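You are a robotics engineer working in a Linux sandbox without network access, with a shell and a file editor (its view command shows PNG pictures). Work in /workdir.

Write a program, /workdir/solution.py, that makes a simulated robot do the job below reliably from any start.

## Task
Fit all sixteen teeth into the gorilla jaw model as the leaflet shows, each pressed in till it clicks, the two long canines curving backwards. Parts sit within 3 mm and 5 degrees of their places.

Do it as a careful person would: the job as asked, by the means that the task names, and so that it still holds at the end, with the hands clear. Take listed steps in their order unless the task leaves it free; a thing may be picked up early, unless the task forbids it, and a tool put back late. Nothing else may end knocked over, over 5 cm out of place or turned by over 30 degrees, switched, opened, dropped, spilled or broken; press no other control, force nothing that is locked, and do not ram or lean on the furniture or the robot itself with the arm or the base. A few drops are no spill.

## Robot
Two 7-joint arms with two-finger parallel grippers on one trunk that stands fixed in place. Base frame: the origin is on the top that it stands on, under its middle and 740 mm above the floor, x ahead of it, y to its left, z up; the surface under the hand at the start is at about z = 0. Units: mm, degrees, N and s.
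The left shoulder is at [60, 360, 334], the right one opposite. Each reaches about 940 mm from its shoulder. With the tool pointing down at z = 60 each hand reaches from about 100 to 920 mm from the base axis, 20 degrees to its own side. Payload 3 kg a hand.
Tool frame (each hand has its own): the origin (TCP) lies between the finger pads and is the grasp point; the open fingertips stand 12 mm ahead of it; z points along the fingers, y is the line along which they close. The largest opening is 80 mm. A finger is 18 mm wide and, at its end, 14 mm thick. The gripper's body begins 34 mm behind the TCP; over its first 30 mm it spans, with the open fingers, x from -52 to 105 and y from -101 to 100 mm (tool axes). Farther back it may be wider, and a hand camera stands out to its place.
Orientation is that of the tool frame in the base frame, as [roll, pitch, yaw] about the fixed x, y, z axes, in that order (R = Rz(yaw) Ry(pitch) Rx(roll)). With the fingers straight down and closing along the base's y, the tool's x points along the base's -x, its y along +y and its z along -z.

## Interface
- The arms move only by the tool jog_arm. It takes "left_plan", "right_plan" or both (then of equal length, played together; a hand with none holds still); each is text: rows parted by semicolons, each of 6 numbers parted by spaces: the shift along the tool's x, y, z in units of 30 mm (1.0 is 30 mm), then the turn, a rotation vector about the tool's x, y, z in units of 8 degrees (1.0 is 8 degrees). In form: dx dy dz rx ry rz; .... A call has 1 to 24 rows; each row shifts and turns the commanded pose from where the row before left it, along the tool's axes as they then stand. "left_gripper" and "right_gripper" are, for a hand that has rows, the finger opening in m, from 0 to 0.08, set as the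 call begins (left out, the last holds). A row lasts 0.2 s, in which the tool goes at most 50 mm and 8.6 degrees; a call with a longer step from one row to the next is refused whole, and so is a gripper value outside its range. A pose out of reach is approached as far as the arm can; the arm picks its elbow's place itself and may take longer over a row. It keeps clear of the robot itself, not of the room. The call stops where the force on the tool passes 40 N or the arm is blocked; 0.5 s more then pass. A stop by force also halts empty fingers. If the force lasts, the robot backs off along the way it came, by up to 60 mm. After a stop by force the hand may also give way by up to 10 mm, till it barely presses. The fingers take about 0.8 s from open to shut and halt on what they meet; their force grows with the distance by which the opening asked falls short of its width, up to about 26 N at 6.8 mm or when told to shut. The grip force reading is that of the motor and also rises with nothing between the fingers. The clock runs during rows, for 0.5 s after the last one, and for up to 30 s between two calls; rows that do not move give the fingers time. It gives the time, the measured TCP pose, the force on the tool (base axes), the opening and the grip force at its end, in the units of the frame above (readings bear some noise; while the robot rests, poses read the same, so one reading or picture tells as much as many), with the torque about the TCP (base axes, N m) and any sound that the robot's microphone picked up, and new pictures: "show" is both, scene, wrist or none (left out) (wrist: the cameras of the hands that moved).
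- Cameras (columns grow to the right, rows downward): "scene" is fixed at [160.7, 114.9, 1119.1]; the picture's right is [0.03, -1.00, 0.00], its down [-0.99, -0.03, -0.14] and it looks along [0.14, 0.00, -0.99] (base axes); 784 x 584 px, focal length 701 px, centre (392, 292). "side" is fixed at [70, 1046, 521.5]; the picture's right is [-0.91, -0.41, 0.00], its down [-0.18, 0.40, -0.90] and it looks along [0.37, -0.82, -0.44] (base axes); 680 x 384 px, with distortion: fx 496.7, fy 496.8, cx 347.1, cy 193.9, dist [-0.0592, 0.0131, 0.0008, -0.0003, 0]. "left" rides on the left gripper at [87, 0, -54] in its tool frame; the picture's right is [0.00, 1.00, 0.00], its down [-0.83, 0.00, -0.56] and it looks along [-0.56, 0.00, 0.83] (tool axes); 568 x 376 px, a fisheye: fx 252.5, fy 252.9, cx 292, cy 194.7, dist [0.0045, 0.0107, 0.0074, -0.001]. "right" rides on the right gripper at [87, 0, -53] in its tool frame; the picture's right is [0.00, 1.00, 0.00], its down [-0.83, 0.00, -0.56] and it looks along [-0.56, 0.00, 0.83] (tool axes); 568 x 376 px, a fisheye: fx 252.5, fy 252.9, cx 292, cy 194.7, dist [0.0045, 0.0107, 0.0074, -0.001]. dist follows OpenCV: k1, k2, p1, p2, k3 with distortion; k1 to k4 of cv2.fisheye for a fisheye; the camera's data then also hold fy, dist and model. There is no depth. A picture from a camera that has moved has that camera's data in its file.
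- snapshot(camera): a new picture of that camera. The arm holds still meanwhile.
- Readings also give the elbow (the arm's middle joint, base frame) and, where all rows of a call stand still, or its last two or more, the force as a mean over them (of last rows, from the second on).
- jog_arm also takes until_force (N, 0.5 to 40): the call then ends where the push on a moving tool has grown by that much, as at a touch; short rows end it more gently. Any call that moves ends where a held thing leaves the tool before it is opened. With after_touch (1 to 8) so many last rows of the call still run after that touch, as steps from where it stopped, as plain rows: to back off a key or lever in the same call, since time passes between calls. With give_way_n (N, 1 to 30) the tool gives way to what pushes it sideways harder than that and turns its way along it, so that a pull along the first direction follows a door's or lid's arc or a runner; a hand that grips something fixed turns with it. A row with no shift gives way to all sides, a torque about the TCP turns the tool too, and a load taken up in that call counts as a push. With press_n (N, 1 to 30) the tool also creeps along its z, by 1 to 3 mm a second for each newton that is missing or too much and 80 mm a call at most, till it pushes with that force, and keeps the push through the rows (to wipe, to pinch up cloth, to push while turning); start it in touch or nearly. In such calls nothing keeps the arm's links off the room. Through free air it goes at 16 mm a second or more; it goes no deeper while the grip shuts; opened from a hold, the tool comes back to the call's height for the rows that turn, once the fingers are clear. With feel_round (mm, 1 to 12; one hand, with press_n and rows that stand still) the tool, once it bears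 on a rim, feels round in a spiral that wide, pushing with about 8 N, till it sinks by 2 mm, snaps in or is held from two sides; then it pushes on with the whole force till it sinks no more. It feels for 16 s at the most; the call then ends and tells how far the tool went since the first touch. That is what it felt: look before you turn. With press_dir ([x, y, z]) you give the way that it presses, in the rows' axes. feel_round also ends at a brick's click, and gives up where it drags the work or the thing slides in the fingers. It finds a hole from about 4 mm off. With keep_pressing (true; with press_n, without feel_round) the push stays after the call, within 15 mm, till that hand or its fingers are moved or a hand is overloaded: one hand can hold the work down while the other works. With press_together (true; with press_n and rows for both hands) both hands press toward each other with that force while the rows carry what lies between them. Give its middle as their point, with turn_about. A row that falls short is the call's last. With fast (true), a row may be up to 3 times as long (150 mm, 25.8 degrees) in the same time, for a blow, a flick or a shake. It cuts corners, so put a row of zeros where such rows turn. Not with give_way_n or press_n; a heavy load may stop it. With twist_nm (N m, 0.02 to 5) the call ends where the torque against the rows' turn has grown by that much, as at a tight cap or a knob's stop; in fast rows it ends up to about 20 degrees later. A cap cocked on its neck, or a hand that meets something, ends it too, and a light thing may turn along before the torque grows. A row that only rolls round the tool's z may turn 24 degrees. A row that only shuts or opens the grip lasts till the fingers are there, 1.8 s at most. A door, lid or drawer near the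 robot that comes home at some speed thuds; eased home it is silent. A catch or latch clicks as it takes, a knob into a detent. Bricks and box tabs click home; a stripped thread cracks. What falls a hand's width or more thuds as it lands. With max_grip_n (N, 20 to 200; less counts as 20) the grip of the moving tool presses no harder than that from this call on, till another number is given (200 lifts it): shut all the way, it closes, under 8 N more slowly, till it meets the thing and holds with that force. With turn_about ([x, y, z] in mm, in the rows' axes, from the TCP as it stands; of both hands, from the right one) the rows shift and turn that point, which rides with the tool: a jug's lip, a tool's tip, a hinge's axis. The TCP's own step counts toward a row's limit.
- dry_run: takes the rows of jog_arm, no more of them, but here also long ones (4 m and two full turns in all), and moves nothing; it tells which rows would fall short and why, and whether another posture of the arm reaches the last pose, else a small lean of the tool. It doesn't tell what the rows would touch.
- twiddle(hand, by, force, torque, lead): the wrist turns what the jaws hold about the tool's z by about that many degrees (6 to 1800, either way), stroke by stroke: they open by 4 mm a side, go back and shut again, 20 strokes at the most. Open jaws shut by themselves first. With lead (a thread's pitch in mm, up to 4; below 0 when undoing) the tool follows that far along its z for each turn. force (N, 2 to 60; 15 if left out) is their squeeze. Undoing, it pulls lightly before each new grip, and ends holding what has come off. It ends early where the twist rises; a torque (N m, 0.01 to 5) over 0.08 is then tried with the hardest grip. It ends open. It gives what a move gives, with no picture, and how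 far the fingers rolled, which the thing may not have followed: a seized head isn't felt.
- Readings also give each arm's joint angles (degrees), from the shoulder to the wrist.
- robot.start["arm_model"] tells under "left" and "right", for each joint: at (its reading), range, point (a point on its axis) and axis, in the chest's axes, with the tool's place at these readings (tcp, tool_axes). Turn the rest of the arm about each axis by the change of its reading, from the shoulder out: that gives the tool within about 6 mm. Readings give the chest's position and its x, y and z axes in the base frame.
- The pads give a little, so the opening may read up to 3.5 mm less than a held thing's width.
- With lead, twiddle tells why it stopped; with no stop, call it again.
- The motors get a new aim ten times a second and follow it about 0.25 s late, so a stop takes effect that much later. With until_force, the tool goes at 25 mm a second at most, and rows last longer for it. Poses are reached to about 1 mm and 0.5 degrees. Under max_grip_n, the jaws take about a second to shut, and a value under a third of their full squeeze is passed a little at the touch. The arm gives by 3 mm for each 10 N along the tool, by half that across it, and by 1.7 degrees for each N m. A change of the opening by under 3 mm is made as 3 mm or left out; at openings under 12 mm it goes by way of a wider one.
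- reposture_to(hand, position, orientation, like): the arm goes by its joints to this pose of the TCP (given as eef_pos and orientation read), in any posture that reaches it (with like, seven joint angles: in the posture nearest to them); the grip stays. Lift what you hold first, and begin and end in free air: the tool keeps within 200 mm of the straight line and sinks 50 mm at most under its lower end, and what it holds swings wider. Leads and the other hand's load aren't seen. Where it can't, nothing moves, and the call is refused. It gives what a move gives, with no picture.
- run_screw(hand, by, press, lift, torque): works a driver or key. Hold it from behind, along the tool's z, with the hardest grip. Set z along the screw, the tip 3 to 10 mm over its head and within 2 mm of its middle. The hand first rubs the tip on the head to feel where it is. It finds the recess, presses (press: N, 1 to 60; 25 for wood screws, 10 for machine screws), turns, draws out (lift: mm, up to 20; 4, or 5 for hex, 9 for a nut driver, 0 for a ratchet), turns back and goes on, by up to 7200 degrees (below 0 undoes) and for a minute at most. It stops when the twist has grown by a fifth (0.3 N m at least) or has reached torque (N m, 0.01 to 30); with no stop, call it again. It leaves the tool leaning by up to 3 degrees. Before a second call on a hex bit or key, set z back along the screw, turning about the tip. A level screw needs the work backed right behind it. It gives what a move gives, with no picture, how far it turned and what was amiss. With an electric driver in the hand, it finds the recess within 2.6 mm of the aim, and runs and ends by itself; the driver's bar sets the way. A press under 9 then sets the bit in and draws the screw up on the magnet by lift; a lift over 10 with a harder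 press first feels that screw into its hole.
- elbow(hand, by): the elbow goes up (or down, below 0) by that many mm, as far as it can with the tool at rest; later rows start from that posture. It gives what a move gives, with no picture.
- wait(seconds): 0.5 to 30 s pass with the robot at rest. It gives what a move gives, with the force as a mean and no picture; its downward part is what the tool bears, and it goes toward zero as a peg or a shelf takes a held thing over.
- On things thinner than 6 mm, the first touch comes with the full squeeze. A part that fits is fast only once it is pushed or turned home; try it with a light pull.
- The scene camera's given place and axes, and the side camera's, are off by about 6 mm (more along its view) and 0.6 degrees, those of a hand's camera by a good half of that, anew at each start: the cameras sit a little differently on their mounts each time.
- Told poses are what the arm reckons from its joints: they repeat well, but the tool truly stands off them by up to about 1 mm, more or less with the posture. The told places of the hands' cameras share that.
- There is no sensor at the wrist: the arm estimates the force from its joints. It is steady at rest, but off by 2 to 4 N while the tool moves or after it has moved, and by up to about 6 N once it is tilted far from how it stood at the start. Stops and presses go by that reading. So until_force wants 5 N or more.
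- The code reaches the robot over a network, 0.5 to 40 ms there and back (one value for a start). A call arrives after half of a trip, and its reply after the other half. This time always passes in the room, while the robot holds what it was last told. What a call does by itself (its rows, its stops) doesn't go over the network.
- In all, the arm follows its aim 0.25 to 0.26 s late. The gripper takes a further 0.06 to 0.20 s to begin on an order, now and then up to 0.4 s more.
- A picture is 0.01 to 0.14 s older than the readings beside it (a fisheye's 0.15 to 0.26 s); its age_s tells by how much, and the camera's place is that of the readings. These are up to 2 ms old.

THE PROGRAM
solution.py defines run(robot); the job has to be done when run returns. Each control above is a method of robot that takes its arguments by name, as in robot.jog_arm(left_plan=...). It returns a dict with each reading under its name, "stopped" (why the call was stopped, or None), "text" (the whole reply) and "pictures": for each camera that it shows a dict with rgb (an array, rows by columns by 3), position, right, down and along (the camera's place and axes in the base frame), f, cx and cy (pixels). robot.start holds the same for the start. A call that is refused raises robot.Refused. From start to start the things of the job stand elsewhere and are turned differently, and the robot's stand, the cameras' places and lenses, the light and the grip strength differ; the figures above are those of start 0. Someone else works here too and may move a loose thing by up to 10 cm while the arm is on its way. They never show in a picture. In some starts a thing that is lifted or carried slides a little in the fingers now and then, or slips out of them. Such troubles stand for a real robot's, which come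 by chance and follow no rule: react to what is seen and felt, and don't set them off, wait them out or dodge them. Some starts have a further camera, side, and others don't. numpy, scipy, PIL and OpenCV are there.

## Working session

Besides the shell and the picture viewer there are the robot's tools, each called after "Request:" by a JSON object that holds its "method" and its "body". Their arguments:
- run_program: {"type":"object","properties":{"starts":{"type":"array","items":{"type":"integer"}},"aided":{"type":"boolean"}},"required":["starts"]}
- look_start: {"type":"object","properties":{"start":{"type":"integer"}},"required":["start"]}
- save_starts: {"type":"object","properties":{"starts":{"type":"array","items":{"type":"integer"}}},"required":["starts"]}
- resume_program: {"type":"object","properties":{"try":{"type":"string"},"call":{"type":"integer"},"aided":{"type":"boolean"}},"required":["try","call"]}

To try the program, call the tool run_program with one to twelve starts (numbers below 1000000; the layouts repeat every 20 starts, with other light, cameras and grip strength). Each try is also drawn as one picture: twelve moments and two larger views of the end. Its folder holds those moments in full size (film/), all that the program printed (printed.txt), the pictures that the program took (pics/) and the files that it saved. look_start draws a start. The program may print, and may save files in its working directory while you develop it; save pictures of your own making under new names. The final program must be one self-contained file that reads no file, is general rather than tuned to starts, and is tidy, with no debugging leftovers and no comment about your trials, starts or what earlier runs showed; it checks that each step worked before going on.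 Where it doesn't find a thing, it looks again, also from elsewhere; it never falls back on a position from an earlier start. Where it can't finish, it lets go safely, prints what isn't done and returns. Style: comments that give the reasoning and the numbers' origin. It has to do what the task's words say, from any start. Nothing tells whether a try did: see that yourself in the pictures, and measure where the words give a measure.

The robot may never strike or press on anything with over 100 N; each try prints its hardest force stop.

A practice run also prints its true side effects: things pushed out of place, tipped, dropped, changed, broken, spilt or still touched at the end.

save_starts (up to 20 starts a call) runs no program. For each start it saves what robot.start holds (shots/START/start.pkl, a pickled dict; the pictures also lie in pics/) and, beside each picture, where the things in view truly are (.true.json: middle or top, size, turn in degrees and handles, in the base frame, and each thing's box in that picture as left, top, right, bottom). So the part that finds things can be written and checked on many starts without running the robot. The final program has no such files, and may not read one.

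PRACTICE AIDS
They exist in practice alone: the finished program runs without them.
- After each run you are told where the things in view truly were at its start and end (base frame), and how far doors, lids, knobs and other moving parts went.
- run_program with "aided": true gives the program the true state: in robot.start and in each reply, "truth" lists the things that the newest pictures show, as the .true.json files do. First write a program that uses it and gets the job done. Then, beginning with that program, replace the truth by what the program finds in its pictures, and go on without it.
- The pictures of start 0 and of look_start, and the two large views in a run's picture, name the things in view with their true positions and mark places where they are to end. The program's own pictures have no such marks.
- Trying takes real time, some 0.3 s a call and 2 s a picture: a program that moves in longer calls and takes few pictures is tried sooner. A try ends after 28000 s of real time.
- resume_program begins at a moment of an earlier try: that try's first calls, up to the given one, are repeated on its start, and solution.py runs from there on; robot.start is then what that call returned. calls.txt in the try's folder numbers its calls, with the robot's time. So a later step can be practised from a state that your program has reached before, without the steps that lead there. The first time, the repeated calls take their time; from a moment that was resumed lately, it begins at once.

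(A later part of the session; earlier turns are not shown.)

```bash
cd /workdir; cat src/g_plan.py
```

```text
# ---------------------------------------------------------------- planning

HOVER = 50.  # a grip is aimed from a picture taken this much higher: over all loose teeth
PRESS = 2.   # the arm gives by 3 mm for each 10 N, so this much past a touch makes about 7 N
PARK = np.array([380., 620., 330.])  # beside the racks and out of the scene camera's view


@dataclass(eq=False)
class Hold:
    """A way to hold a tooth: the tool's pose in the tooth's frame, and the width between the pads."""
    R: np.ndarray
    p: np.ndarray
    width: float
    cost: float = 0.

    @classmethod
    def of(cls, tooth, R, p, cost):
        """The hold of a tool at this pose, once it is centred on what its pads will meet."""
        local = (tooth.shape.vertices @ tooth.R.T + tooth.p - p) @ R
        across = local[(abs(local[:, 0]) < 10) & (local[:, 2] < 12), 1]
        p = p + R[:, 1] * (across.max() + across.min()) / 2
        return cls(tooth.R.T @ R, (p - tooth.p) @ tooth.R, np.ptp(across), cost)

    def tool(self, tooth):
        return tooth.R @ self.R, tooth.R @ self.p + tooth.p

    def tooth(self, kind, R, p):
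        return Tooth(kind, R @ self.R.T, p - R @ self.R.T @ self.p)


@dataclass(eq=False)
class Stop:
    """A pose to grip, let go or look from. Costs are in units of an awkward posture."""
    R: np.ndarray
    p: np.ndarray
    cost: float
    hold: Hold = None
    slack: float = 4.         # each finger opens by this much
    tooth: Tooth = None       # the tooth as it is, or is to be, at rest there
    fixture: Fixture = None
    hole: Hole = None
    drop: float = 0.          # it is let go this much higher
    way: np.ndarray = None    # the stroke that drags it from there,
    press: float = 0.         # with the fingers this much lower than where they first touch it
    arm: Arm = None
    q: np.ndarray = None      # joint angles at the height of travel above it

    @property
    def gap(self):
        return self.hold.width + 2 * self.slack if self.hold else 80.

    def boxes(self):
        return hand_boxes(self.hold.width if self.hold else 80., self.gap)

    def tips(self):
        corners = self.boxes()[0, CORNERS]
        return np.vstack([corners, corners * (1, -1, 1)]) @ self.R.T + self.p


def looking(point, distance, azimuth, slope):
    """The tool pose from which its camera, at (87, 0, -54) and turned by 34 degrees, looks at a point."""
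    R = rz(azimuth) @ ry(slope - 56) @ DOWN
    return R, point - R @ (np.array([87, 0, -54]) + distance * np.array([-.56, 0, .83]))


def leaning_holds(tooth):
    """Across a lying crown, the hand leaning over from the crown's side with its camera up.

    The more it leans now, the less it has to lean the other way to stand the tooth
    up. Past 50 degrees the gripper's body meets the table.
    """
    heading = rz(bearing(tooth.R[:, 2]))
    for lean in range(20, 51, 5):
        R, p = heading @ ry(lean) @ DOWN, tooth.middle + 3 * heading[:, 0]
        p[2] = max(p[2] + 2, tooth.floor + underside(FINGERS, R) + .3)
        yield Hold.of(tooth, R, p, 1. * (lean > 45))


def upright_holds(tooth):
    """From behind a standing crown, closing across the row that it is meant for.

    At 15 mm over the neck the fingertips stay 3 mm off the rack; a canine's tip
    also has to stay off the gripper's body. A shift along the row gives a
    neighbour room, for a finger is wider than an incisor. A lean along the row
    is for sockets so near the robot that an upright hand can't get there.
    """
    height, across = 15.5 if tooth.kind == "canine" else 15., 0 if tooth.kind == "incisor" else 90
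    for yaw, shift, lean in itertools.product((across, across + 180), (0, -3, 3, -6.5, 6.5), (0, -20, 20)):
        row = tooth.R @ rz(yaw)
        R = row @ ry(lean) @ DOWN
        touch = tooth.p + row @ (shift, 0, height - 9 + abs(lean) / 8)  # 9 mm ahead of the TCP; a corner dips
        yield Hold.of(tooth, R, touch - 9 * R[:, 2], (abs(shift) + abs(lean)) / 5)


def level_holds(tooth, leans=(0, 15, 30, 45)):
    """Any grip on a lying tooth in which the pads meet it squarely enough, just to move it."""
    skin = np.vstack([tooth.skin(), tooth.shape.vertices @ tooth.R.T + tooth.p])
    widest = 31 if tooth.kind == "canine" else 45  # taken by its point, a canine spins out of the fingers
    for yaw, lean in itertools.product(range(0, 360, 10), leans):  # leaning helps at the ends of the reach
        R = rz(bearing(tooth.R[:, 2]) + yaw) @ ry(lean) @ DOWN
        endwise = abs(R[:, 1] @ tooth.R[:, 2])
        lowest = max(tooth.floor + underside(FINGERS, R) + .5, skin[:, 2].max() - 29)
        for shift, height in itertools.product(range(-20, 21, 4), (lowest, lowest + 6)):
            p = np.r_[tooth.middle[:2], height] + shift * unit(R[:, 0] * (1, 1, 0))
            local = (skin - p) @ R
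            local = local[(abs(local[:, 0]) < 13) & (local[:, 2] < 15)]  # the pads and 3 to 4 mm round them
            if len(local) < 20:
                continue
            # Both contacts have to lie well within the pads and face each other; rubber holds a slope of 0.5.
            one, other = (local[side * local[:, 1] > (side * local[:, 1]).max() - .6][:, ::2] for side in (1, -1))
            one, other = (touch[(abs(touch[:, 0]) < 6) & (touch[:, 1] < 10.5)] for touch in (one, other))
            skew = length(one[:, None] - other).min(initial=99) / np.ptp(local[:, 1])
            if skew < .5 and 9 < np.ptp(local[:, 1]) < widest:
                hold = Hold.of(tooth, R, p, 5 * skew + abs(shift) / 8 + 2.5 * endwise + lean / 40)
                # Taken endwise by less than its whole length, a molar is a wedge and pops out.
                if tooth.kind != "molar" or endwise < .5 or hold.width > 36.3:
                    yield hold


def grips(tooth, holds):
    """With room for the error of a picture on either side, or with little of it where things are tight."""
    return [Stop(*hold.tool(tooth), hold.cost + cost, hold, slack, tooth)
            for hold in holds for slack, cost in ((5.5, 0), (2.5, 1.5))]


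def rack_stops(seats, hold):
    """Where to let go so that the root is in a hole and the tooth drops the last few mm by itself."""
    for rack, hole, flip, cost in seats:
        seat = rack.seated(hole, flip)
        back = -hold.tool(seat)[0][:, 2]
        lean = angle_between(back, UP)
        # The root's taper lets the tooth lean too, which spares the hand as much.
        for ease in (0, 7, 14) if lean > 20 else (0,):
            tooth = seat.turned(turn(ease * unit(np.cross(back, UP) + 1e-9)), seat.p)
            R, p = hold.tool(tooth)
            drop = max(3 + ease / 4, Rack.TOP + rack.p[2] + 1 + underside(hand_boxes(0, 40)[:3], R) - p[2])
            if drop < seat.shape.depth - 6:
                # Centre the part of the root that is just inside the rim.
                by = drop * UP + (drop + 2) * tooth.R[:, 2] * (1, 1, 0)
                yield Stop(R, p + by, cost + ease / 6 + drop / 8 + max(lean - ease - 30, 0) / 10,
                           hold, 4., seat, rack, hole, drop)


def spot_stops(spots, hold):
    return [Stop(*hold.tool(spot), cost, hold, 4., spot) for spot, cost in spots]


def topple_stops(kind, places, hold):
    """Where a hand that now leans the other way lets go of a tooth, so that it falls off its cusps on its side."""
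    for (place, cost), yaw in itertools.product(places, range(0, 360, 45)):
        R = rz(yaw) @ ry(-30) @ DOWN  # any further, and the camera meets the table
        p = place + UP * max(1 - hold.tooth(kind, R, place).skin()[:, 2].min(), underside(FINGERS, R) + .5)
        tooth = hold.tooth(kind, R, p)
        if tooth.tilt < 125:  # else it would fall back
            yield Stop(R, p, cost + abs(tooth.tilt - 80) / 10, hold, 4., tooth)  # at about 80 they lie best


def rakes(tooth, escapes):
    """How the shut fingers can draw a lying tooth along: poses, how far they press, and strokes with their costs.

    Best, they reach down behind it and rake it towards the wrist. Where there is no room
    for that they bear on it, for their rubber holds it better than the mat does.
    """
    skin, shut, axis = tooth.skin(), hand_boxes(0, 0), tooth.R[:, 2]
    top = skin[skin[:, 2].argmax()]
    for yaw, lean, aside in itertools.product(range(0, 360, 15), range(0, 61, 15), (-8, 0, 8)):
        level, R, slope = rz(yaw) @ DOWN, rz(yaw) @ ry(lean) @ DOWN, np.tan(np.radians(lean)) + 1e-6
        inward = [(way, cost + 5 * (1 + unit(way) @ level[:, 0]) + lean / 30)
                  for way, cost in escapes if unit(way) @ level[:, 0] < -.6]
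        for past in range(3 if lean else -9, 34, 6):  # from the top to the fingertips' lower edge
            # That edge can sink till the tooth meets their end or their face, or till they near the floor.
            edge = top + level @ (past, aside, 0)
            x, y, z = ((skin - edge) @ level).T
            touch, free = ((z + np.maximum(x * slope, -(x + berth) / slope))[abs(y) < 14].min() - berth
                           for berth in (0, 1.5))
            p = edge - R @ (-9, 0, 12)
            deepest = min(top[2] - tooth.floor - 3, p[2] - underside(shut, R) - .1)
            # A stroke that passes over 10 mm from the tooth's middle only spins it, or misses it.
            ways = [(way, cost + wide / 6) for way, cost in inward
                    if (wide := abs(unit(way) @ rz(90) @ (tooth.middle - edge))) < 10]
            if min(free, deepest) > top[2] - tooth.middle[2] - 1:
                yield R, p - min(free, deepest) * UP, 0., ways
                break
            if past == -9:  # flat on its top; drawn across its length, it rolls and falls behind
                yield R, p - (touch + PRESS) * UP, PRESS, [
                    (way, cost + 3 + 3 * length(np.cross(unit(way), axis)) + abs(aside) / 8) for way, cost in escapes]
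            elif lean and past < 10 and deepest > 2:  # not lengthwise: it may tip up and wedge under a leaning finger
                sink = min(touch + PRESS, deepest)
                yield R, p - sink * UP, PRESS, [(way, cost + 2 + 5 * np.exp(1 - sink / 3))
                                                for way, cost in ways if abs(unit(way) @ axis) < .75]


def shoves(tooth, escapes):
    """Like rakes, but pushing with a finger's back: that way round they are narrow, to follow a tooth along a wall."""
    skin, shut = padded(tooth.skin(), 1), hand_boxes(0, 0)
    for (way, cost), yaw, aside in itertools.product(escapes, (75, 90, 105, 255, 270, 285), range(-8, 9, 4)):
        heading = rz(bearing(way))
        R, low = heading @ rz(yaw) @ DOWN, np.r_[tooth.middle[:2], tooth.floor + 15]  # the tips 3 mm off the floor
        behind = (low + heading @ (-back, aside, 0) for back in itertools.count(24, 3))
        yield R, next(p for p in behind if hand_room(skin, shut, R, p) > 0), 0., [(way, cost + 1 + abs(aside) / 4)]


class Planner:
    """Picks, among the ways to make a move, the one with the most room and the easiest postures."""

    def __init__(self, world, arms):
        self.world, self.arms = world, arms
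        self.chance, self.whim = np.random.default_rng(0), np.zeros(13)
        self.doubt = 0    # how many setbacks there have been in a row
        self.daring = 0.  # by how much the berths are cut
        self.verdicts = {}  # of shut_in, which takes a second
        self.strokes = []  # the stops from which teeth have been dragged
        self.barred = []  # grips on the way down to which the hand met something
        self.parked = {}  # for each arm, the other one at rest, as obstacles
        for arm, other in zip(arms, arms[::-1]):
            p = PARK * (1, other.side, 1)
            other.rest = Stop(DOWN, p, 0., arm=other, q=other.solve(DOWN[None], p[None])[0][0])
            hand = padded(p + grid([0], [-50, 50], [70]), 70)
            # Its shoulder is a drum 260 mm long, on the second joint's axis.
            drum = padded(other.shoulder + np.outer([-70, -35, 35, 70], other.chain(other.rest.q[None])[3][0, 1]), 65)
            self.parked[arm] = np.vstack([np.c_[other.balls(other.rest.q)[0], LINK_RADII - 15], hand, drum,
                                          post(*other.shoulder[:2], 88, 600)])

    def rethink(self):
        """After a setback chance has a say in the costs, or the same plan would fail the same way."""
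        self.doubt, self.whim = self.doubt + 1, self.chance.normal(size=13)

    def room(self, stop, obstacles):
        room = hand_room(obstacles, stop.boxes(), stop.R, stop.p)
        if any(length(stop.p - old.p) < 4 and abs(stop.R - old.R).max() < .1 for old in self.barred):
            return -np.inf
        # A fingertip's corner fits between the points that stand for a fixture.
        return min(room, -self.world.depth(stop.tips()) - FINGERS[0, 6]) if abs(room) < 5 else room

    def reachable(self, stops, arms, without=None):
        """The cheaper stops, once for each arm that can come down on them, with the cost of that added."""
        obstacles, result = self.world.obstacles(without), []
        rooms = [self.room(stop, obstacles) for stop in stops]
        stops = sorted((replace(stop, cost=stop.cost + np.exp(-room / 3))
                        for stop, room in zip(stops, rooms) if room >= -self.daring), key=lambda stop: stop.cost)
        tall = obstacles[obstacles[:, 2] + obstacles[:, 3] > 45][::2]
        for arm in arms:
            found = []
            for first in range(0, len(stops), 250):
                if len(found) < 20:
                    found += self.postured(stops[first:first + 250], arm, np.vstack([tall, self.parked[arm]]))
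            result += found
        return result

    def postured(self, stops, arm, obstacles):
        R, p = np.array([stop.R for stop in stops]), np.array([stop.p for stop in stops])
        # The stop itself, the place from which it is looked at, and the one where travel ends.
        hover, high = p + np.clip(TRAVEL - p[:, 2:], 0, HOVER) * UP, arm.above(R, p)
        low_q, low_strain = arm.solve(R, p)
        hover_q, hover_strain = arm.solve(R, hover, low_q)
        high_q, high_strain = arm.solve(R, high, hover_q)
        strain = (low_strain + hover_strain + high_strain) / 3
        balls = np.array([arm.balls(q) for q in (low_q, hover_q, high_q)])
        for i, stop in enumerate(stops):
            # Where the robot has balked twice, it is asked again only when there is no other way.
            wrists = np.array([p[i], hover[i], high[i]]) - WRIST * R[i, :, 2]
            shy = sum(4 * np.exp(-length(wrists - place).min() / 40) for place in arm.balked)
            room = link_room(obstacles, balls[:, i]) if strain[i] < 7 and (shy < 6 or self.daring > 2) else 0
            checks = ((obstacles, high[i]), (obstacles, (2 * hover[i] + high[i]) / 3), (self.parked[arm], hover[i]))
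            if room > 0 and all(hand_room(things, stop.boxes(), stop.R, way) > 0 for things, way in checks):
                whim = min(self.doubt, 4) / 2 * np.sin(self.whim @ np.r_[stop.R.ravel(), stop.p / 100, arm.side])
                yield replace(stop, cost=stop.cost + strain[i] + 1.5 * np.exp(-room / 30) + whim + shy,
                              arm=arm, q=high_q[i])

    def effort(self, stop):
        """A stop's cost with that of getting there, so that a plan stays unless there is a reason."""
        R, p = stop.arm.aim
        return stop.cost + 2 * min(length(turn_of(R.T @ stop.R)) / 20, 1) + 2 * min(length((p - stop.p)[:2]) / 40, 1)

    def best(self, stops, arms):
        return min(self.reachable(stops, arms), key=self.effort, default=None)

    def onward(self, holds, targets, arms, tooth):
        """For each hold and arm, the cost of its best target."""
        puts = self.reachable([stop for hold in holds for stop in targets(hold)], arms, tooth)
        return {(put.hold, put.arm): put.cost for put in sorted(puts, key=lambda put: -put.cost)}

    def pairs(self, tooth, holds, targets, arms):
        """The grips on a tooth from which the same arm can go on to a target, with its cost added."""
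        takes = sorted(self.reachable(grips(tooth, holds(tooth)), arms, tooth), key=self.effort)
        for first in (0, 20, 40):
            batch = [take for arm in arms for take in [take for take in takes if take.arm is arm][first:first + 20]]
            onward = self.onward(dict.fromkeys(take.hold for take in batch), targets, arms, tooth)
            if found := [take for take in batch if (take.hold, take.arm) in onward]:
                break
        return [replace(take, cost=take.cost + onward[take.hold, take.arm]) for take in found]

    def socket_stops(self, kind, hold):
        """The next socket on either side. The camera should see it, past the teeth that are in."""
        jaw, solids = self.world.jaw, self.world.solids()
        free = self.world.open_sockets(kind)
        for i, socket in enumerate(free):
            if all(np.hypot(socket.x - s.x, socket.y - s.y) > 35 for s in free[:i]):
                for flip in SHAPES[kind].flips:
                    seat = jaw.seated(socket, flip)
                    R, p = hold.tool(seat)
                    rim = jaw.place(hole_border(jaw, socket)[0]) + UP
                    hidden = blocked(p + R @ (87, 0, -54) + 42 * UP, rim, solids).mean()
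                    yield Stop(R, p, 2 * hidden + i / 10, hold, 3.5, seat, jaw, socket)

    def seats(self, kind, without=None):
        """The empty rack holes from which some arm could take such a tooth to a socket, and at what cost."""
        seats = []
        for rack in self.world.racks:
            for hole in self.world.empty(rack, without):
                for flip in (0, 180) if hole.kind == kind else ():
                    if flip not in SHAPES[kind].flips[1:]:  # else it looks the same, and costs the same
                        cost = min((take.cost for take in self.deliveries(rack.seated(hole, flip))), default=np.inf)
                    seats.append((rack, hole, flip, cost))
        return [seat for seat in seats if seat[3] < np.inf]

    def deliveries(self, tooth):
        return self.pairs(tooth, upright_holds, partial(self.socket_stops, tooth.kind), self.arms)

    def shut_in(self, tooth):
        """Whether a lying tooth couldn't be taken with 2 mm to spare once all up to its kind are fitted."""
        jaw, kinds = self.world.jaw, ORDER[:ORDER.index(tooth.kind) + 1]
        if tooth not in self.verdicts:
            later = copy(self)
            later.world, later.daring = copy(self.world), -2.
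            later.world.teeth, later.world.fitted = [], [socket for socket in jaw.holes if socket.kind in kinds]
            near = not tooth.planted and jaw.covers(tooth.middle, 100)  # the hand is about twice that wide
            self.verdicts[tooth] = near and not later.reachable(grips(tooth, level_holds(tooth)), self.arms)
        return self.verdicts[tooth]

    def clearings(self, near, without=None):
        """The nearest places on the table with room all round for a tooth and the fingers."""
        obstacles, places = self.world.obstacles(without), grid(np.arange(200, 641, 30), np.arange(-660, 661, 30), [0])
        obstacles = obstacles[obstacles[:, 2] < 150][::3]
        room = np.array([(length(place[:2] - obstacles[:, :2]) - obstacles[:, 3]).min() for place in places])
        # A tooth that falls may roll 200 mm, so the table's ends and the arms' bases are shunned.
        brink = np.minimum(abs(places[:, 1:2] - self.world.span).min(1), places[:, 0] - 60)
        cost = length(places[:, :2] - near[:2]) / 150 + np.maximum(90 - room, 0) / 20 + np.maximum(250 - brink, 0) / 40
        free = (room > 45) & self.world.on_table(places, 80) & ~np.any(
            [fixture.covers(places, 30) for fixture in self.world.fixtures], 0)
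        return [(places[i], cost[i]) for i in np.argsort(cost) if free[i]]

    def spots(self, tooth):
        """Ways to lay a tooth on a clearing from which it can then be stood up with ease."""
        flat, seats, spots = tooth.moved(np.eye(3), -tooth.floor * UP), self.seats(tooth.kind, tooth), []
        options = [(replace(flat.turned(rz(heading), flat.middle), floor=0.), place, cost)
                   for place, cost in self.clearings(tooth.p, tooth)[:60:4] for heading in range(0, 360, 30)
                   if 30 < heading < 330 or length((place - tooth.middle)[:2]) > 45]  # not just as it lies
        options = [(t.moved(np.eye(3), (place - t.middle) * (1, 1, 0)), cost) for t, place, cost in options]
        onward = self.onward(list(leaning_holds(tooth)), partial(rack_stops, seats), self.arms, tooth)
        for arm in self.arms:
            cost, hold = min(((cost, hold) for (hold, by), cost in onward.items() if by is arm),
                             key=lambda pair: pair[0] + pair[1].cost, default=(0, None))
            takes = self.reachable([Stop(*hold.tool(t), cost + more, hold, 12., t) for t, more in options]
                                   if hold else [], [arm], tooth)
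            spots += [(take.tooth, take.cost) for take in sorted(takes, key=lambda take: take.cost)[:8]]
        return spots + [(spot, cost + 12) for spot, cost in options[::7]]  # else anywhere, to plan on from there

    def escapes(self, tooth):
        """The strokes of 40 mm along which a tooth is free to slide, with a cost for the best that lies that way.

        Going back to where it was dragged from costs more, or it would go to and fro in a narrow lane.
        """
        obstacles, skin = self.world.obstacles(tooth), tooth.skin()
        tree, found = cKDTree(obstacles[:, :3]), []

        def room(way):
            apart, nearest = tree.query(skin + way)
            return min((apart - obstacles[nearest, 3]).min(), -self.world.depth(skin + way))

        def cramp(way):
            """From how few sides an upright hand could take it there; none can within 330 mm of its shoulder."""
            p = np.r_[(tooth.middle + way)[:2], tooth.floor + 15]
            tight = np.mean([hand_room(obstacles, hand_boxes(20, 50), rz(yaw) @ DOWN, p) < 0
                             for yaw in range(0, 360, 30)])
            return 6 * tight + sum(max(330 - length((p - arm.shoulder)[:2]), 0) for arm in self.arms) / 30

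        least = min(room(0 * UP), 2) - 1
        for way in [rz(heading) @ (40, 0, 0) for heading in range(0, 360, 15)]:
            free = list(itertools.takewhile(lambda share: room(share * way) > least and self.world.on_table(
                tooth.middle + share * way, 20), np.arange(.25, 3.1, .25)))
            if free[3:]:
                back = sum(5 * np.exp(-length(tooth.middle + way - old.tooth.middle) / 30) for old in self.strokes)
                found.append((way, back + min(cramp(share * way) + share for share in free[3::4])))
        return found

    def drags(self, tooth):
        """Where to set the shut fingers at a tooth that they can't get round, and which way to draw it."""
        obstacles, escapes = self.world.obstacles(tooth), self.escapes(tooth)
        shut, stops = hand_boxes(0, 0), []
        for R, p, press, ways in itertools.chain(rakes(tooth, escapes), shoves(tooth, escapes)):
            if ways and hand_room(obstacles, shut, R, p) >= -self.daring:
                clear = ((way, cost) for way, cost in sorted(ways, key=lambda pair: pair[1]) if all(
                    hand_room(obstacles, shut, R, p + share * way) > -1 - self.daring for share in (.25, .5, .75, 1)))
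                # What has been tried from here before hasn't helped.
                shy = sum(4 * np.exp(-(length(turn_of(R.T @ old.R)) + length(p - old.p)) / 30) for old in self.strokes)
                stops += [Stop(R, p, cost + shy, Hold(R, p, 0.), 0., tooth, way=way, press=press)
                          for way, cost in itertools.islice(clear, 2)]
        ends = self.reachable([replace(stop, p=stop.p + stop.way) for stop in stops], self.arms, tooth)
        ends = {(end.hold, end.arm) for end in ends}
        return [stop for stop in self.reachable(stops, self.arms, tooth) if (stop.hold, stop.arm) in ends]

    def route(self, arm, goal):
        """Joint angles to pass so that the hand stays high and clear: straight, else by a lifted detour."""
        start, boxes = arm.read("joint angles"), hand_boxes(0, 80)
        obstacles = self.world.obstacles()
        obstacles = np.vstack([obstacles[obstacles[:, 2] + obstacles[:, 3] > 45][::2], self.parked[arm]])

        def rooms(q):
            R, p = arm.chain(q)[:2]
            return np.array([(hand_room(obstacles, boxes, *pose), link_room(obstacles, balls),
                              pose[1][2] - TRAVEL + 30) for *pose, balls in zip(R, p, arm.balls(q))])

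        least = np.minimum(rooms(np.array([start, goal])).min(0) - 3, (12, 5, 10))
        for attempt, size in enumerate(np.r_[0, np.linspace(.3, 1.6, 120), np.linspace(.3, 1.6, 120)]):
            # Leaning the shoulder back and folding the elbow draws the hand up and in.
            aside = size * (self.chance.normal(size=7) * (8, 6, 8, 8, 8, 12, 0) + (0, -14, 0, 8, 0, 0, 0))
            # Out of a twisted posture, some joints have to turn before the others.
            ahead = (attempt > 120) * self.chance.uniform(size=7) * (goal - start)
            way = [start, goal] if size == 0 else [start, *np.clip([start + ahead + aside, goal + aside],
                                                                   arm.low + 6, arm.high - 6), goal]
            legs = (np.linspace(a, b, int((abs(b - a) / (3, 3, 3, 3, 6, 6, 10)).max()) + 2)
                    for a, b in zip(way, way[1:]))
            if all((rooms(leg) >= least).all() for leg in legs):
                return way[1:]
        raise Setback(f"the {arm.name} arm finds no clear way")
```

```bash
cd /workdir; cat src/h_job.py
```

```text
# ---------------------------------------------------------------- the job

TOUCH = 10.  # N; the force reading is off by up to 6 N with nothing touched


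def find_held(view, guess, R, p, gap):
    """The tooth in a hand at this pose, for it may have slid or turned between the pads."""
    # In the fingers' shade a crown may look black, and its sides can't be told from the pads.
    side, view = np.array([[[-60, gap / 2 - 2, -40], [60, 60, 60]]]), copy(view)
    view.hand, view.evidence = [(R, p, side), (R @ rz(180), p, side)], view.evidence + view.shows["dark"][..., None]
    ray = unit(guess.middle - view.p)
    axes = np.c_[ray, R[:, 1], np.cross(ray, R[:, 1])]

    def rated(start, spread):
        tooth, met = fit_tooth(view, start, spread, axes=axes, reaches=(8, 6, 4, 3, 2))
        total, mean = Sketch(view, tooth).support(view.evidence)
        slid = np.hypot(length(tooth.middle - guess.middle) / 30, length(turn_of(tooth.R @ guess.R.T)) / 60)
        return total * met * np.exp(-slid ** 2) * (mean > .2), met, tooth

    # A picture tells little of depth and pitch, so the grip is believed as long as the outline agrees with it.
    score, met, tooth = rated(guess, (.6, 1, 2, 3, 1, 2))
    if met > .75 and score > 0 and length(tooth.middle - guess.middle) < 2.5:
        return tooth
    starts = [guess, tooth]
    for roll, count in ((0, 6), (-40, 2), (40, 2)):  # taken by two corners, it rolls till its sides lie on the pads
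        rolled = guess.turned(turn(roll * guess.R[:, 2]), guess.p)
        moved = [rolled.turned(turn(pitch * R[:, 1]), guess.middle).moved(np.eye(3), R @ (x, 0, z))
                 for x, z, pitch in grid(range(-12, 13, 4), range(-8, 13, 4), range(-45, 46, 15))]
        starts += sorted(moved, key=lambda start: -Sketch(view, start).support(view.evidence)[0])[:count]
    score, met, tooth = max([(1.1 * score, met, tooth)] + [rated(start, (3, 1, 3, 3, 8, 3)) for start in starts],
                            key=lambda option: option[0])
    if score <= 0 or met < .45:
        raise Setback(f"the {guess.kind} doesn't show in the hand")
    return tooth


def squared(tooth, pads):
    """Sides that nearly face the pads are pressed flat on them, which is surer than what a picture tells."""
    twist = (bearing(pads @ tooth.R) + 45) % 90 - 45
    return tooth.turned(turn(twist * tooth.R[:, 2]), tooth.p) if abs(twist) < 8 else tooth


class Job:
    def __init__(self, robot):
        self.robot, readings = robot, dict(robot.start)
        self.arms = [Arm(robot, name, readings) for name in ("left", "right")]
        self.world = self.planner = None
        self.lost = dict.fromkeys(ORDER, 0)  # teeth that even a search of the whole table didn't turn up
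        self.hints = []  # where a tooth was last seen before it went missing

    # ------------------------------------------------------------ going about

    @staticmethod
    def rise(arm):
        """To the height of travel; each time that the robot balks, 20 mm more towards the middle of the reach."""
        (R, p), slant = arm.aim, 20 * min(arm.balks, 4)
        high = arm.above(R, p) + np.clip(arm.shoulder + (400, 0, 0) - p, -slant, slant) * (1, 1, 0)
        if length((high - p)[:2]) > 1 and p[2] < TRAVEL - HOVER:
            with suppress(Setback):  # straight out of its place first, as far as that goes
                arm.reach(R, p + HOVER * UP)
        if p[2] < TRAVEL - 1:
            arm.reach(R, high)

    def travel(self, stop):
        """Up, and over to the place above a stop. The other arm waits aside."""
        for arm in sorted(self.arms, key=lambda arm: arm is stop.arm):
            goal = stop if arm is stop.arm else arm.rest
            high = arm.above(goal.R, goal.p)
            if length(arm.aim[1] - high) > 3 or length(turn_of(arm.aim[0].T @ goal.R)) > 1:
                self.rise(arm)
                *detour, last = self.planner.route(arm, goal.q)
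                for q in detour:
                    arm.swing(q)
                arm.swing(last, (goal.R, high))

    def hover(self, stop, height):
        """Come to at least this height over a stop and take a picture. Empty fingers open wide, out of the view."""
        self.travel(stop)
        arm, obstacles, p = stop.arm, self.world.obstacles(stop.tooth), stop.p + height * UP
        boxes = hand_boxes(0, stop.gap if arm.load else 80.)
        # Where they have no room for that, the hand stays higher up, or else further back.
        places = [p + more * UP - back * stop.R[:, 2] * (1, 1, 0)
                  for back in (0, 15, 30, 45) for more in np.arange(0, max(TRAVEL - p[2], 1), 10)]
        p = next((place for place in places if hand_room(obstacles, boxes, stop.R, place) > 3), places[-1])
        arm.reach(stop.R, p, gap=None if arm.load else 80., rest=3)  # a picture is up to 0.26 s old
        return arm.look()

    def look_at(self, point, arms, distance=250., azimuth=0., slope=85.):
        """A picture of a point, from as near this direction as an arm can go."""
        stops = [Stop(*looking(point, distance + back, azimuth + aside, slope - flatter),
                      abs(aside) / 15 + flatter / 8 + back / 20)
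                 for aside in range(-150, 181, 30) for flatter in (0, 15, 30) for back in (0, 60)]
        stop = self.planner.best([stop for stop in stops if stop.p[2] >= TRAVEL], arms)
        if stop is None:
            raise Setback("no arm can look there")
        return self.hover(stop, 0.)

    # ------------------------------------------------------------ seeing

    def survey(self):
        """Find the fixtures in the scene picture, then everything more exactly with the hands."""
        for arm in self.arms:  # over the leaflet, which is 260 mm high, and aside
            arm.reach(arm.aim[0], np.r_[arm.aim[1][:2], 380.])
        for arm in self.arms:
            p = PARK * (1, arm.side, 1)
            arm.swing(arm.solve(DOWN[None], p[None])[0][0], (DOWN, p))
        scene = View(self.robot.snapshot(camera="scene")["pictures"]["scene"])
        jaw = Jaw(*search(scene, Jaw, (400, 0), (280, 450), range(0, 360, 3), 4), Jaw.SOCKETS)
        # Begun at the end nearer the camera's post, the incisors leave the hand room to lean away from that.
        if length(jaw.place([1, 0, 0])) < length(jaw.p):
            jaw.holes = [replace(socket, x=-socket.x) for socket in jaw.holes]
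        racks = [Rack(*search(scene, Rack, (400, jaw.p[1] + arm.side * 330), (280, 260), range(0, 180, 3), 4), [])
                 for arm in self.arms]
        leaflet = Leaflet(*search(scene, Leaflet, (580, 0), (160, 450), range(-20, 21, 2), 5), [])
        self.world = world = World(jaw, racks, leaflet)
        world.widen(scene)
        if "side" in self.robot.start["pictures"]:
            x, y, z = self.robot.start["pictures"]["side"]["position"]
            world.furniture = np.vstack([world.furniture, post(x, y, 50, z + 40)])
        self.planner = Planner(world, self.arms)
        for arm, rack in zip(self.arms, racks):
            self.survey_side(arm, rack)
        view = self.look_at(leaflet.p, self.arms, 330, slope=70)  # teeth may lie at its foot, where every mm counts
        leaflet.yaw, leaflet.p = search(view, Leaflet, leaflet.p, (21, 21), leaflet.yaw + np.arange(-8, 9) / 2, 1.5)
        world.take_in(view)

    def survey_side(self, arm, rack):
        """Look at the jaw and a rack from all round; their rims also tell how the camera sits on the hand."""
        world, jaw = self.world, self.world.jaw
        views = [self.look_at(jaw.p + 50 * UP, [arm], 230, azimuth * arm.side, slope)
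                 for azimuth, slope in ((0, 70), (-70, 60), (60, 80))]
        before = jaw.p
        jaw.yaw, jaw.p = search(views[0], Jaw, jaw.p, (36, 36), jaw.yaw + np.arange(-4, 5), 1.5)
        arm.mount = adjust(views, [(jaw, jaw.holes)], world.solids, arm.mount)[0]
        if arm is self.arms[0]:  # the scene camera errs alike for all that it shows
            for fixture in (world.leaflet, *world.racks):
                fixture.p = fixture.p + (jaw.p - before) * (1, 1, 0)
        views.append(self.look_at(rack.p, [arm], 290))
        rack.yaw, rack.p = search(views[-1], Rack, rack.p, (36, 36), rack.yaw + np.arange(-4, 5), 1.5)
        adjust(views[-1:], [(rack, [])], world.solids)
        rack.holes = read_holes(views[-1], rack)
        # From over its corners, for a rack hides the teeth that lie against it.
        views += [self.look_at(rack.p + (x, y * arm.side, 0), [arm], 270)
                  for x, y in ((90, -130), (-70, -130), (-70, 130), (90, 130))]
        arm.mount, met = adjust(views, [(jaw, jaw.holes), (rack, rack.holes)], world.solids, arm.mount, 3., (3, 2, 2))
        if (met[:, 1] < .6 * met[:, 0]).any():
            raise Setback("the jaw or a rack isn't where it seemed to be")
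        for view in views:
            world.take_in(view)

    def refresh(self, view, fixture, point):
        """Refit a fixture to its rims near a point. False where they don't show as they should."""
        holes = [hole for hole in self.world.empty(fixture)
                 if length(fixture.local(point)[:2] - (hole.x, hole.y)) < 90]
        before = fixture.yaw, fixture.p
        for reaches in ((5, 4, 3, 2), (12, 8, 5, 4, 3, 2)):  # from very near, 3 mm make over 10 pixels
            (seen, met), = adjust([view], [(fixture, holes)], self.world.solids, loose=2., reaches=reaches)[1]
            if seen >= 8 and met >= .55 * seen:
                return True
            fixture.yaw, fixture.p = before
            if seen < 8:  # too little of it is in view to tell
                return True
        return False

    def find_again(self, fixture, arms):
        """Look for a fixture that seems to have been moved, by 10 cm at the most. True if it has been."""
        view, before = self.look_at(fixture.p + fixture.TOP * UP, arms, 330), fixture.place(fixture.BLOCKS[0])
        if not self.refresh(view, fixture, fixture.p):
            fixture.yaw, fixture.p = search(view, type(fixture), fixture.p, (130, 130),
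                                            fixture.yaw + np.arange(-40, 41, 2), 2)
            adjust([view], [(fixture, self.world.empty(fixture))], self.world.solids)
        self.world.take_in(view)
        return length(fixture.place(fixture.BLOCKS[0]) - before).max() > 4

    def follow(self, view, point, search_lost=True):
        """Keep up with the fixtures near a point: they are light, and a finger or somebody may have moved them.

        True if a hand has gone off to look for one.
        """
        lost = [fixture for fixture in self.world.fixtures
                if fixture.covers(point, 45) and not self.refresh(view, fixture, point) and search_lost]
        if any([self.find_again(fixture, self.arms) for fixture in lost]):
            raise Setback("a rack or the jaw has been moved")
        return bool(lost)

    def missing(self, kind):
        """How many teeth of a kind are neither fitted nor known to be anywhere."""
        return len(self.world.open_sockets(kind)) - sum(t.kind == kind and t.trust > .3 for t in self.world.teeth)

    def seek(self, azimuth=0.):
        """Look at all that is doubtful, where a tooth was lost, and then everywhere, till none is missing."""
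        world, looked = self.world, []
        everywhere = list(grid(np.linspace(260, world.edge - 150, 3), np.arange(-600, 601, 200), [0]))
        while any(self.missing(kind) > self.lost[kind] for kind in ORDER):
            doubtful = [t.middle for t in world.teeth if t.trust <= .3] + [s[:3] for s in world.strays]
            here = (self.hints or [world.jaw.p])[-1]
            points = [(p, 200.) for p in sorted(doubtful, key=lambda p: length(p - here))] + [
                (p, 300.) for p in self.hints[::-1] + sorted(everywhere, key=lambda p: length(p - here))]
            points = [(p, d) for p, d in points if all(length((p - q)[:2]) > 30 or d < e for q, e in looked)]
            if not points:
                break
            looked.append(points[0])
            with suppress(Setback):  # a place that can't be looked at is left out
                point, distance = points[0]
                view = self.look_at(point, self.arms, distance, azimuth)
                self.follow(view, point)
                world.take_in(view)
        self.hints, self.lost = [], {kind: max(self.missing(kind), 0) for kind in ORDER}

    def inspect(self):
        """See from above that every tooth that clicked is in its socket; if not, that socket is open again."""
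        world, jaw = self.world, self.world.jaw
        view = self.look_at(jaw.p + jaw.TOP * UP, self.arms, 230)
        self.follow(view, jaw.p)
        for socket in list(world.fitted):
            rows, columns, labels = Sketch(view, jaw.seated(socket)).pixels()
            if view.shows["ivory"][rows, columns][labels == LABELS.index("ivory")].mean() < .25:
                print(f"Beginning anew: the {socket.kind} that clicked isn't in its socket.")
                world.fitted.remove(socket)

    # ------------------------------------------------------------ taking and bringing

    @staticmethod
    def alike(stop, other):
        """So that a picture taken for the one serves for the other."""
        return (stop.arm is other.arm and length((stop.p - other.p)[:2]) < 15
                and length(turn_of(stop.R.T @ other.R)) < 20)

    def approach(self, stop, plan):
        """Bring a hand over a tooth. plan gives the possible stops for it, and is asked again after a close look."""
        world, daring = self.world, self.planner.daring + 1  # a close look makes things surer
        for look in range(4):
            tooth, view = stop.tooth, self.hover(stop, HOVER)
            away = self.follow(view, tooth.p, search_lost=look == 0)
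            if view.plain(tooth, world.solids() + world.pale_solids()) > .6:  # else the last picture has to do
                tooth.trust = 0.
            world.take_in(view)
            same = [t for t in world.teeth
                    if t.kind == tooth.kind and length(t.middle - tooth.middle) < 14 and t.trust > .3]
            if not same:
                self.hints.append(tooth.middle)
                raise Setback(f"the {tooth.kind} isn't where it was")
            self.planner.daring = daring
            before, stop = stop, min(plan(same[0]), key=self.planner.effort, default=None)
            if stop is None:
                raise Setback(f"from close by, there is no room to take the {tooth.kind}")
            if self.alike(stop, before) and not away:
                stop.arm.grip(stop.gap)
                stop.arm.reach(stop.R, np.r_[stop.p[:2], stop.arm.aim[1][2]])
                return stop
        raise Setback(f"the plan for the {tooth.kind} doesn't settle")

    def take(self, stop):
        arm, tooth = stop.arm, stop.tooth
        reply = arm.move(stop.R, stop.p, until_force=TOUCH)
        if reply["stopped"]:
            self.planner.barred.append(stop)
            raise Setback(f"the hand met something on its way down to the {tooth.kind}")
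        arm.confirm(reply)
        width = arm.grip(0)
        self.world.teeth.remove(tooth)
        self.hints.append(tooth.middle)
        arm.load = stop
        if not min(2 * tooth.shape.half.min(), stop.hold.width) - 5 < width < stop.hold.width + 3:
            arm.release(stop.gap)
            self.world.teeth.append(replace(tooth, trust=0.))
            raise Setback(f"the fingers missed the {tooth.kind}")

    def bring(self, take, targets):
        """Carry the held tooth over the best target and aim there from a picture; gives the stop to go down to."""
        arm, kind = take.arm, take.tooth.kind
        stop, sought = self.planner.best(list(targets(take.hold)), [arm]), []
        for _ in range(5):
            if stop is None:
                raise Setback(f"the {kind} can't be brought anywhere as it is held")
            # With its tip 25 mm over the rim, the root doesn't hide the hole from the camera.
            view = self.hover(stop, 25 + SHAPES[kind].depth - stop.drop)
            if not arm.holding():
                raise Setback(f"the {kind} slipped out")
            R, p = arm.pose()
            held = squared(find_held(view, arm.load.hold.tooth(kind, R, p), R, p, arm.read("finger_gap")), R[:, 1])
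            hold = Hold(held.R.T @ R, (p - held.p) @ held.R, take.hold.width)
            arm.load, view.hand[-1] = replace(take, hold=hold), held.solid(.5)
            away = not self.refresh(view, stop.fixture, stop.tooth.p) and stop.fixture not in sought
            if away:
                sought.append(stop.fixture)
                self.find_again(stop.fixture, [arm])
            before, stop = stop, self.planner.best(list(targets(hold)), [arm])
            if stop and self.alike(stop, before) and not away:
                return stop
        raise Setback(f"the aim for the {kind} doesn't settle")

    @staticmethod
    def enter(stop, short):
        """Lower a root into its hole, to this much short of the stop.

        Where the tip meets the rim, it is tried nearer the camera and farther from it:
        that is the way in which a picture errs most. A tip finds its hole from 2.4 mm off.
        """
        arm, along = stop.arm, unit(stop.R[:, 0] * (1, 1, 0))
        rim = stop.p[2] - stop.drop + stop.tooth.shape.depth  # the TCP's height at which the tip is level with it
        for aside in (0, 3, -3, 6, -6):
            p = stop.p + aside * along
            arm.reach(stop.R, np.r_[p[:2], max(arm.aim[1][2], rim + 5)])
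            arm.move(stop.R, p + short * UP, until_force=TOUCH)
            if not arm.holding():
                break
            if arm.pose()[1][2] < rim - 5:
                return
            arm.reach(stop.R, np.r_[p[:2], max(arm.aim[1][2], rim) + 5])
        raise Setback(f"the {stop.tooth.kind}'s root didn't find the hole")

    def leave(self, stop):
        """Let go of the tooth at a stop. It is looked at again before it is next taken."""
        failures = stop.arm.load.tooth.failures
        stop.arm.release(stop.gap)
        self.world.teeth.append(replace(stop.tooth, trust=.5, failures=failures))

    def stand_up(self, take, targets):
        """From lying to standing in a rack."""
        self.take(take)
        stop = self.bring(take, targets)
        self.enter(stop, 0.)
        self.leave(stop)

    def fit(self, take, targets):
        """From standing to its socket."""
        self.take(take)
        stop = self.bring(take, targets)
        arm, clicks = stop.arm, stop.arm.clicks
        self.enter(stop, 3.)
        # The arm is a spring of 3 mm for each 10 N, so steps of 2 mm raise the push by 7 N each.
        # A socket takes up to 25 N, and the reading may be 6 N off.
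        for _ in range(14):
            if arm.clicks > clicks or arm.read("contact_force")[2] > 32 or not arm.holding():
                break
            if arm.shift(-2 * UP, step=1.)["stopped"]:
                break
        arm.move(*arm.pose())  # take the push off before the fingers let go
        if arm.clicks == clicks:
            self.leave(stop)
            raise Setback(f"the {take.tooth.kind} didn't click")
        arm.release(stop.gap)
        self.world.fitted.append(stop.hole)

    def shift(self, take, targets):
        """From a tight place to a clearing."""
        self.take(take)
        stop = self.planner.best(list(targets(take.hold)), [take.arm])
        if stop is None:
            raise Setback(f"no clearing is in reach of the {take.tooth.kind}")
        self.set_down(stop)

    def drag(self, stop):
        """Out of a corner, with the fingertips: slowly, and no further if it catches on something."""
        arm, tooth = stop.arm, stop.tooth
        idle = arm.read("contact_force")[2]
        if arm.move(stop.R, stop.p, until_force=TOUCH)["stopped"]:
            for _ in range(2):  # it has met the tooth early: set the push to what was meant
                arm.shift((.3 * (arm.read("contact_force")[2] - idle) - (stop.press or -1)) * UP)
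        arm.shift(stop.way, step=2., until_force=1.5 * TOUCH)
        arm.shift(30 * UP)
        self.planner.strokes.append(stop)
        self.world.teeth.remove(tooth)
        for other in self.world.teeth:  # it may have pushed its neighbours: the next picture fits them anew
            if length(other.middle - tooth.middle - stop.way / 2) < 70:
                other.trust = min(other.trust, .4)
        self.world.teeth.append(replace(tooth.moved(np.eye(3), stop.way / 2), trust=0.))
        self.seek()
        for stayed in [seen for seen in self.world.teeth if length(seen.middle - tooth.middle) < 5]:
            stayed.failures = tooth.failures
            raise Setback(f"the {tooth.kind} didn't come along")

    def set_down(self, stop):
        arm = stop.arm
        self.travel(stop)
        arm.reach(stop.R, stop.p + HOVER * UP)
        if not arm.holding():
            raise Setback("the tooth slipped out")
        arm.move(stop.R, stop.p, until_force=TOUCH)
        self.leave(stop)

    def let_go(self):
        """Put back what a hand still holds; or note where it fell."""
        for arm in [arm for arm in self.arms if arm.load]:
            arm.grip(0)  # a stop may have halted the empty fingers
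            if arm.holding():
                self.set_down(arm.load)
            else:
                self.hints.append(arm.aim[1] * (1, 1, 0))
                arm.load = None

    # ------------------------------------------------------------ the whole

    def moves(self, kind):
        """Groups of moves that bring a tooth of this kind nearer its socket, the more direct ones first.

        A move is a tooth, what gives the stops to begin it with, and what carries it out from one of them.
        """
        world, planner = self.world, self.planner

        def carry(tooth, finish, holds, targets):
            return tooth, lambda seen: planner.pairs(seen, holds, targets, self.arms), partial(finish, targets=targets)

        def clear(tooth):
            return carry(tooth, self.shift, level_holds, partial(spot_stops, planner.spots(tooth)))

        def topple(tooth):
            return carry(tooth, self.shift, partial(level_holds, leans=(30, 45)),
                         partial(topple_stops, kind, planner.clearings(tooth.p, tooth)[:40:4]))

        # First those that have fallen across the sockets, or that the fitted ones would shut in.
        urgent = [tooth for tooth in world.teeth if tooth.floor == Jaw.TOP or planner.shut_in(tooth)]
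        yield [clear(tooth) for tooth in urgent]
        yield [(tooth, planner.drags, self.drag) for tooth in urgent]
        teeth = [tooth for tooth in world.teeth if tooth.kind == kind]
        yield [carry(tooth, self.fit, upright_holds, partial(planner.socket_stops, kind))
               for tooth in teeth if tooth.tilt < 30]
        seats = planner.seats(kind)
        yield [carry(tooth, self.stand_up, upright_holds if tooth.tilt < 30 else leaning_holds,
                     partial(rack_stops, seats)) for tooth in teeth if tooth.tilt < 135]
        yield [topple(tooth) for tooth in teeth if tooth.tilt > 110]  # on its cusps or its blade
        # A tooth in a tight place is moved to a clearing; failing that, one that may be in its way.
        near = 130 if planner.daring else 60  # in the way of a hand that lies nearly flat, or just of the fingers
        others = [other for other in world.teeth if other not in teeth
                  and (other.floor or any(length(other.middle - tooth.middle) < near for tooth in teeth))]
        lying = [tooth for group in (teeth, others) for tooth in sorted(group, key=lambda tooth: tooth.failures)
                 if not tooth.planted and (seats or tooth.floor)]
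        for tooth in lying:
            yield [clear(tooth)]
        for tooth in lying:
            yield [(tooth, planner.drags, self.drag)]

    def advance(self, kind):
        """Make the best move for this kind. False where there is none."""
        # A tooth that keeps failing waits till all else has been tried; so does a move with hardly any berth.
        for patience, daring in ((4, 0.), (9, 0.), (12, 2.2)):
            self.planner.daring = daring
            for group in self.moves(kind):
                options = [(stop, plan, move) for tooth, plan, move in group
                           if tooth.failures < patience for stop in plan(tooth)]
                if options:
                    stop, plan, move = min(options, key=lambda option: option[0].cost + option[0].tooth.failures)
                    stop.tooth.failures += 1
                    move(self.approach(stop, plan))
                    self.hints, self.planner.doubt = [], 0
                    return True
        return False

    def fit_all(self, kind):
        searches = 0
        for tooth in self.world.teeth:  # being moved out of another's way doesn't count against it
            tooth.failures = 0
        for _ in range(60):
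            try:
                self.let_go()
                if not self.world.open_sockets(kind):
                    self.inspect()
                    if not self.world.open_sockets(kind):
                        return
                self.seek(120. * searches)
                if not self.advance(kind):
                    searches += 1
                    if searches == 3:
                        break
                    self.lost[kind] = 0
                    for tooth in self.world.teeth:  # nothing can be done as things seem: look afresh
                        tooth.trust *= tooth.kind != kind
            except Setback as setback:
                print(f"Beginning anew: {setback}.")
                self.planner.rethink()
        print(f"Not every {kind} could be fitted; going on with the other teeth.")

    def persist(self, step):
        """Try a step up to three times."""
        for _ in range(3):
            try:
                step()
                return True
            except Setback as setback:
                print(f"Trying again: {setback}.")
        return False

    def run(self):
        if not self.persist(self.survey):
            print("Not done: the jaw and the racks weren't found, so no tooth is fitted.")
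            return
        for kind in 2 * ORDER:  # what had to be left out may be within reach once the other teeth are out of its way
            if self.world.open_sockets(kind):
                self.fit_all(kind)
        self.persist(self.let_go)
        for arm in self.arms:
            self.persist(partial(self.travel, arm.rest))
        undone = [socket.kind for socket in self.world.jaw.holes if socket not in self.world.fitted]
        print(f"Not done: {', '.join(undone)}." if undone else "All sixteen teeth have clicked home.")


def run(robot):
    Job(robot).run()
```

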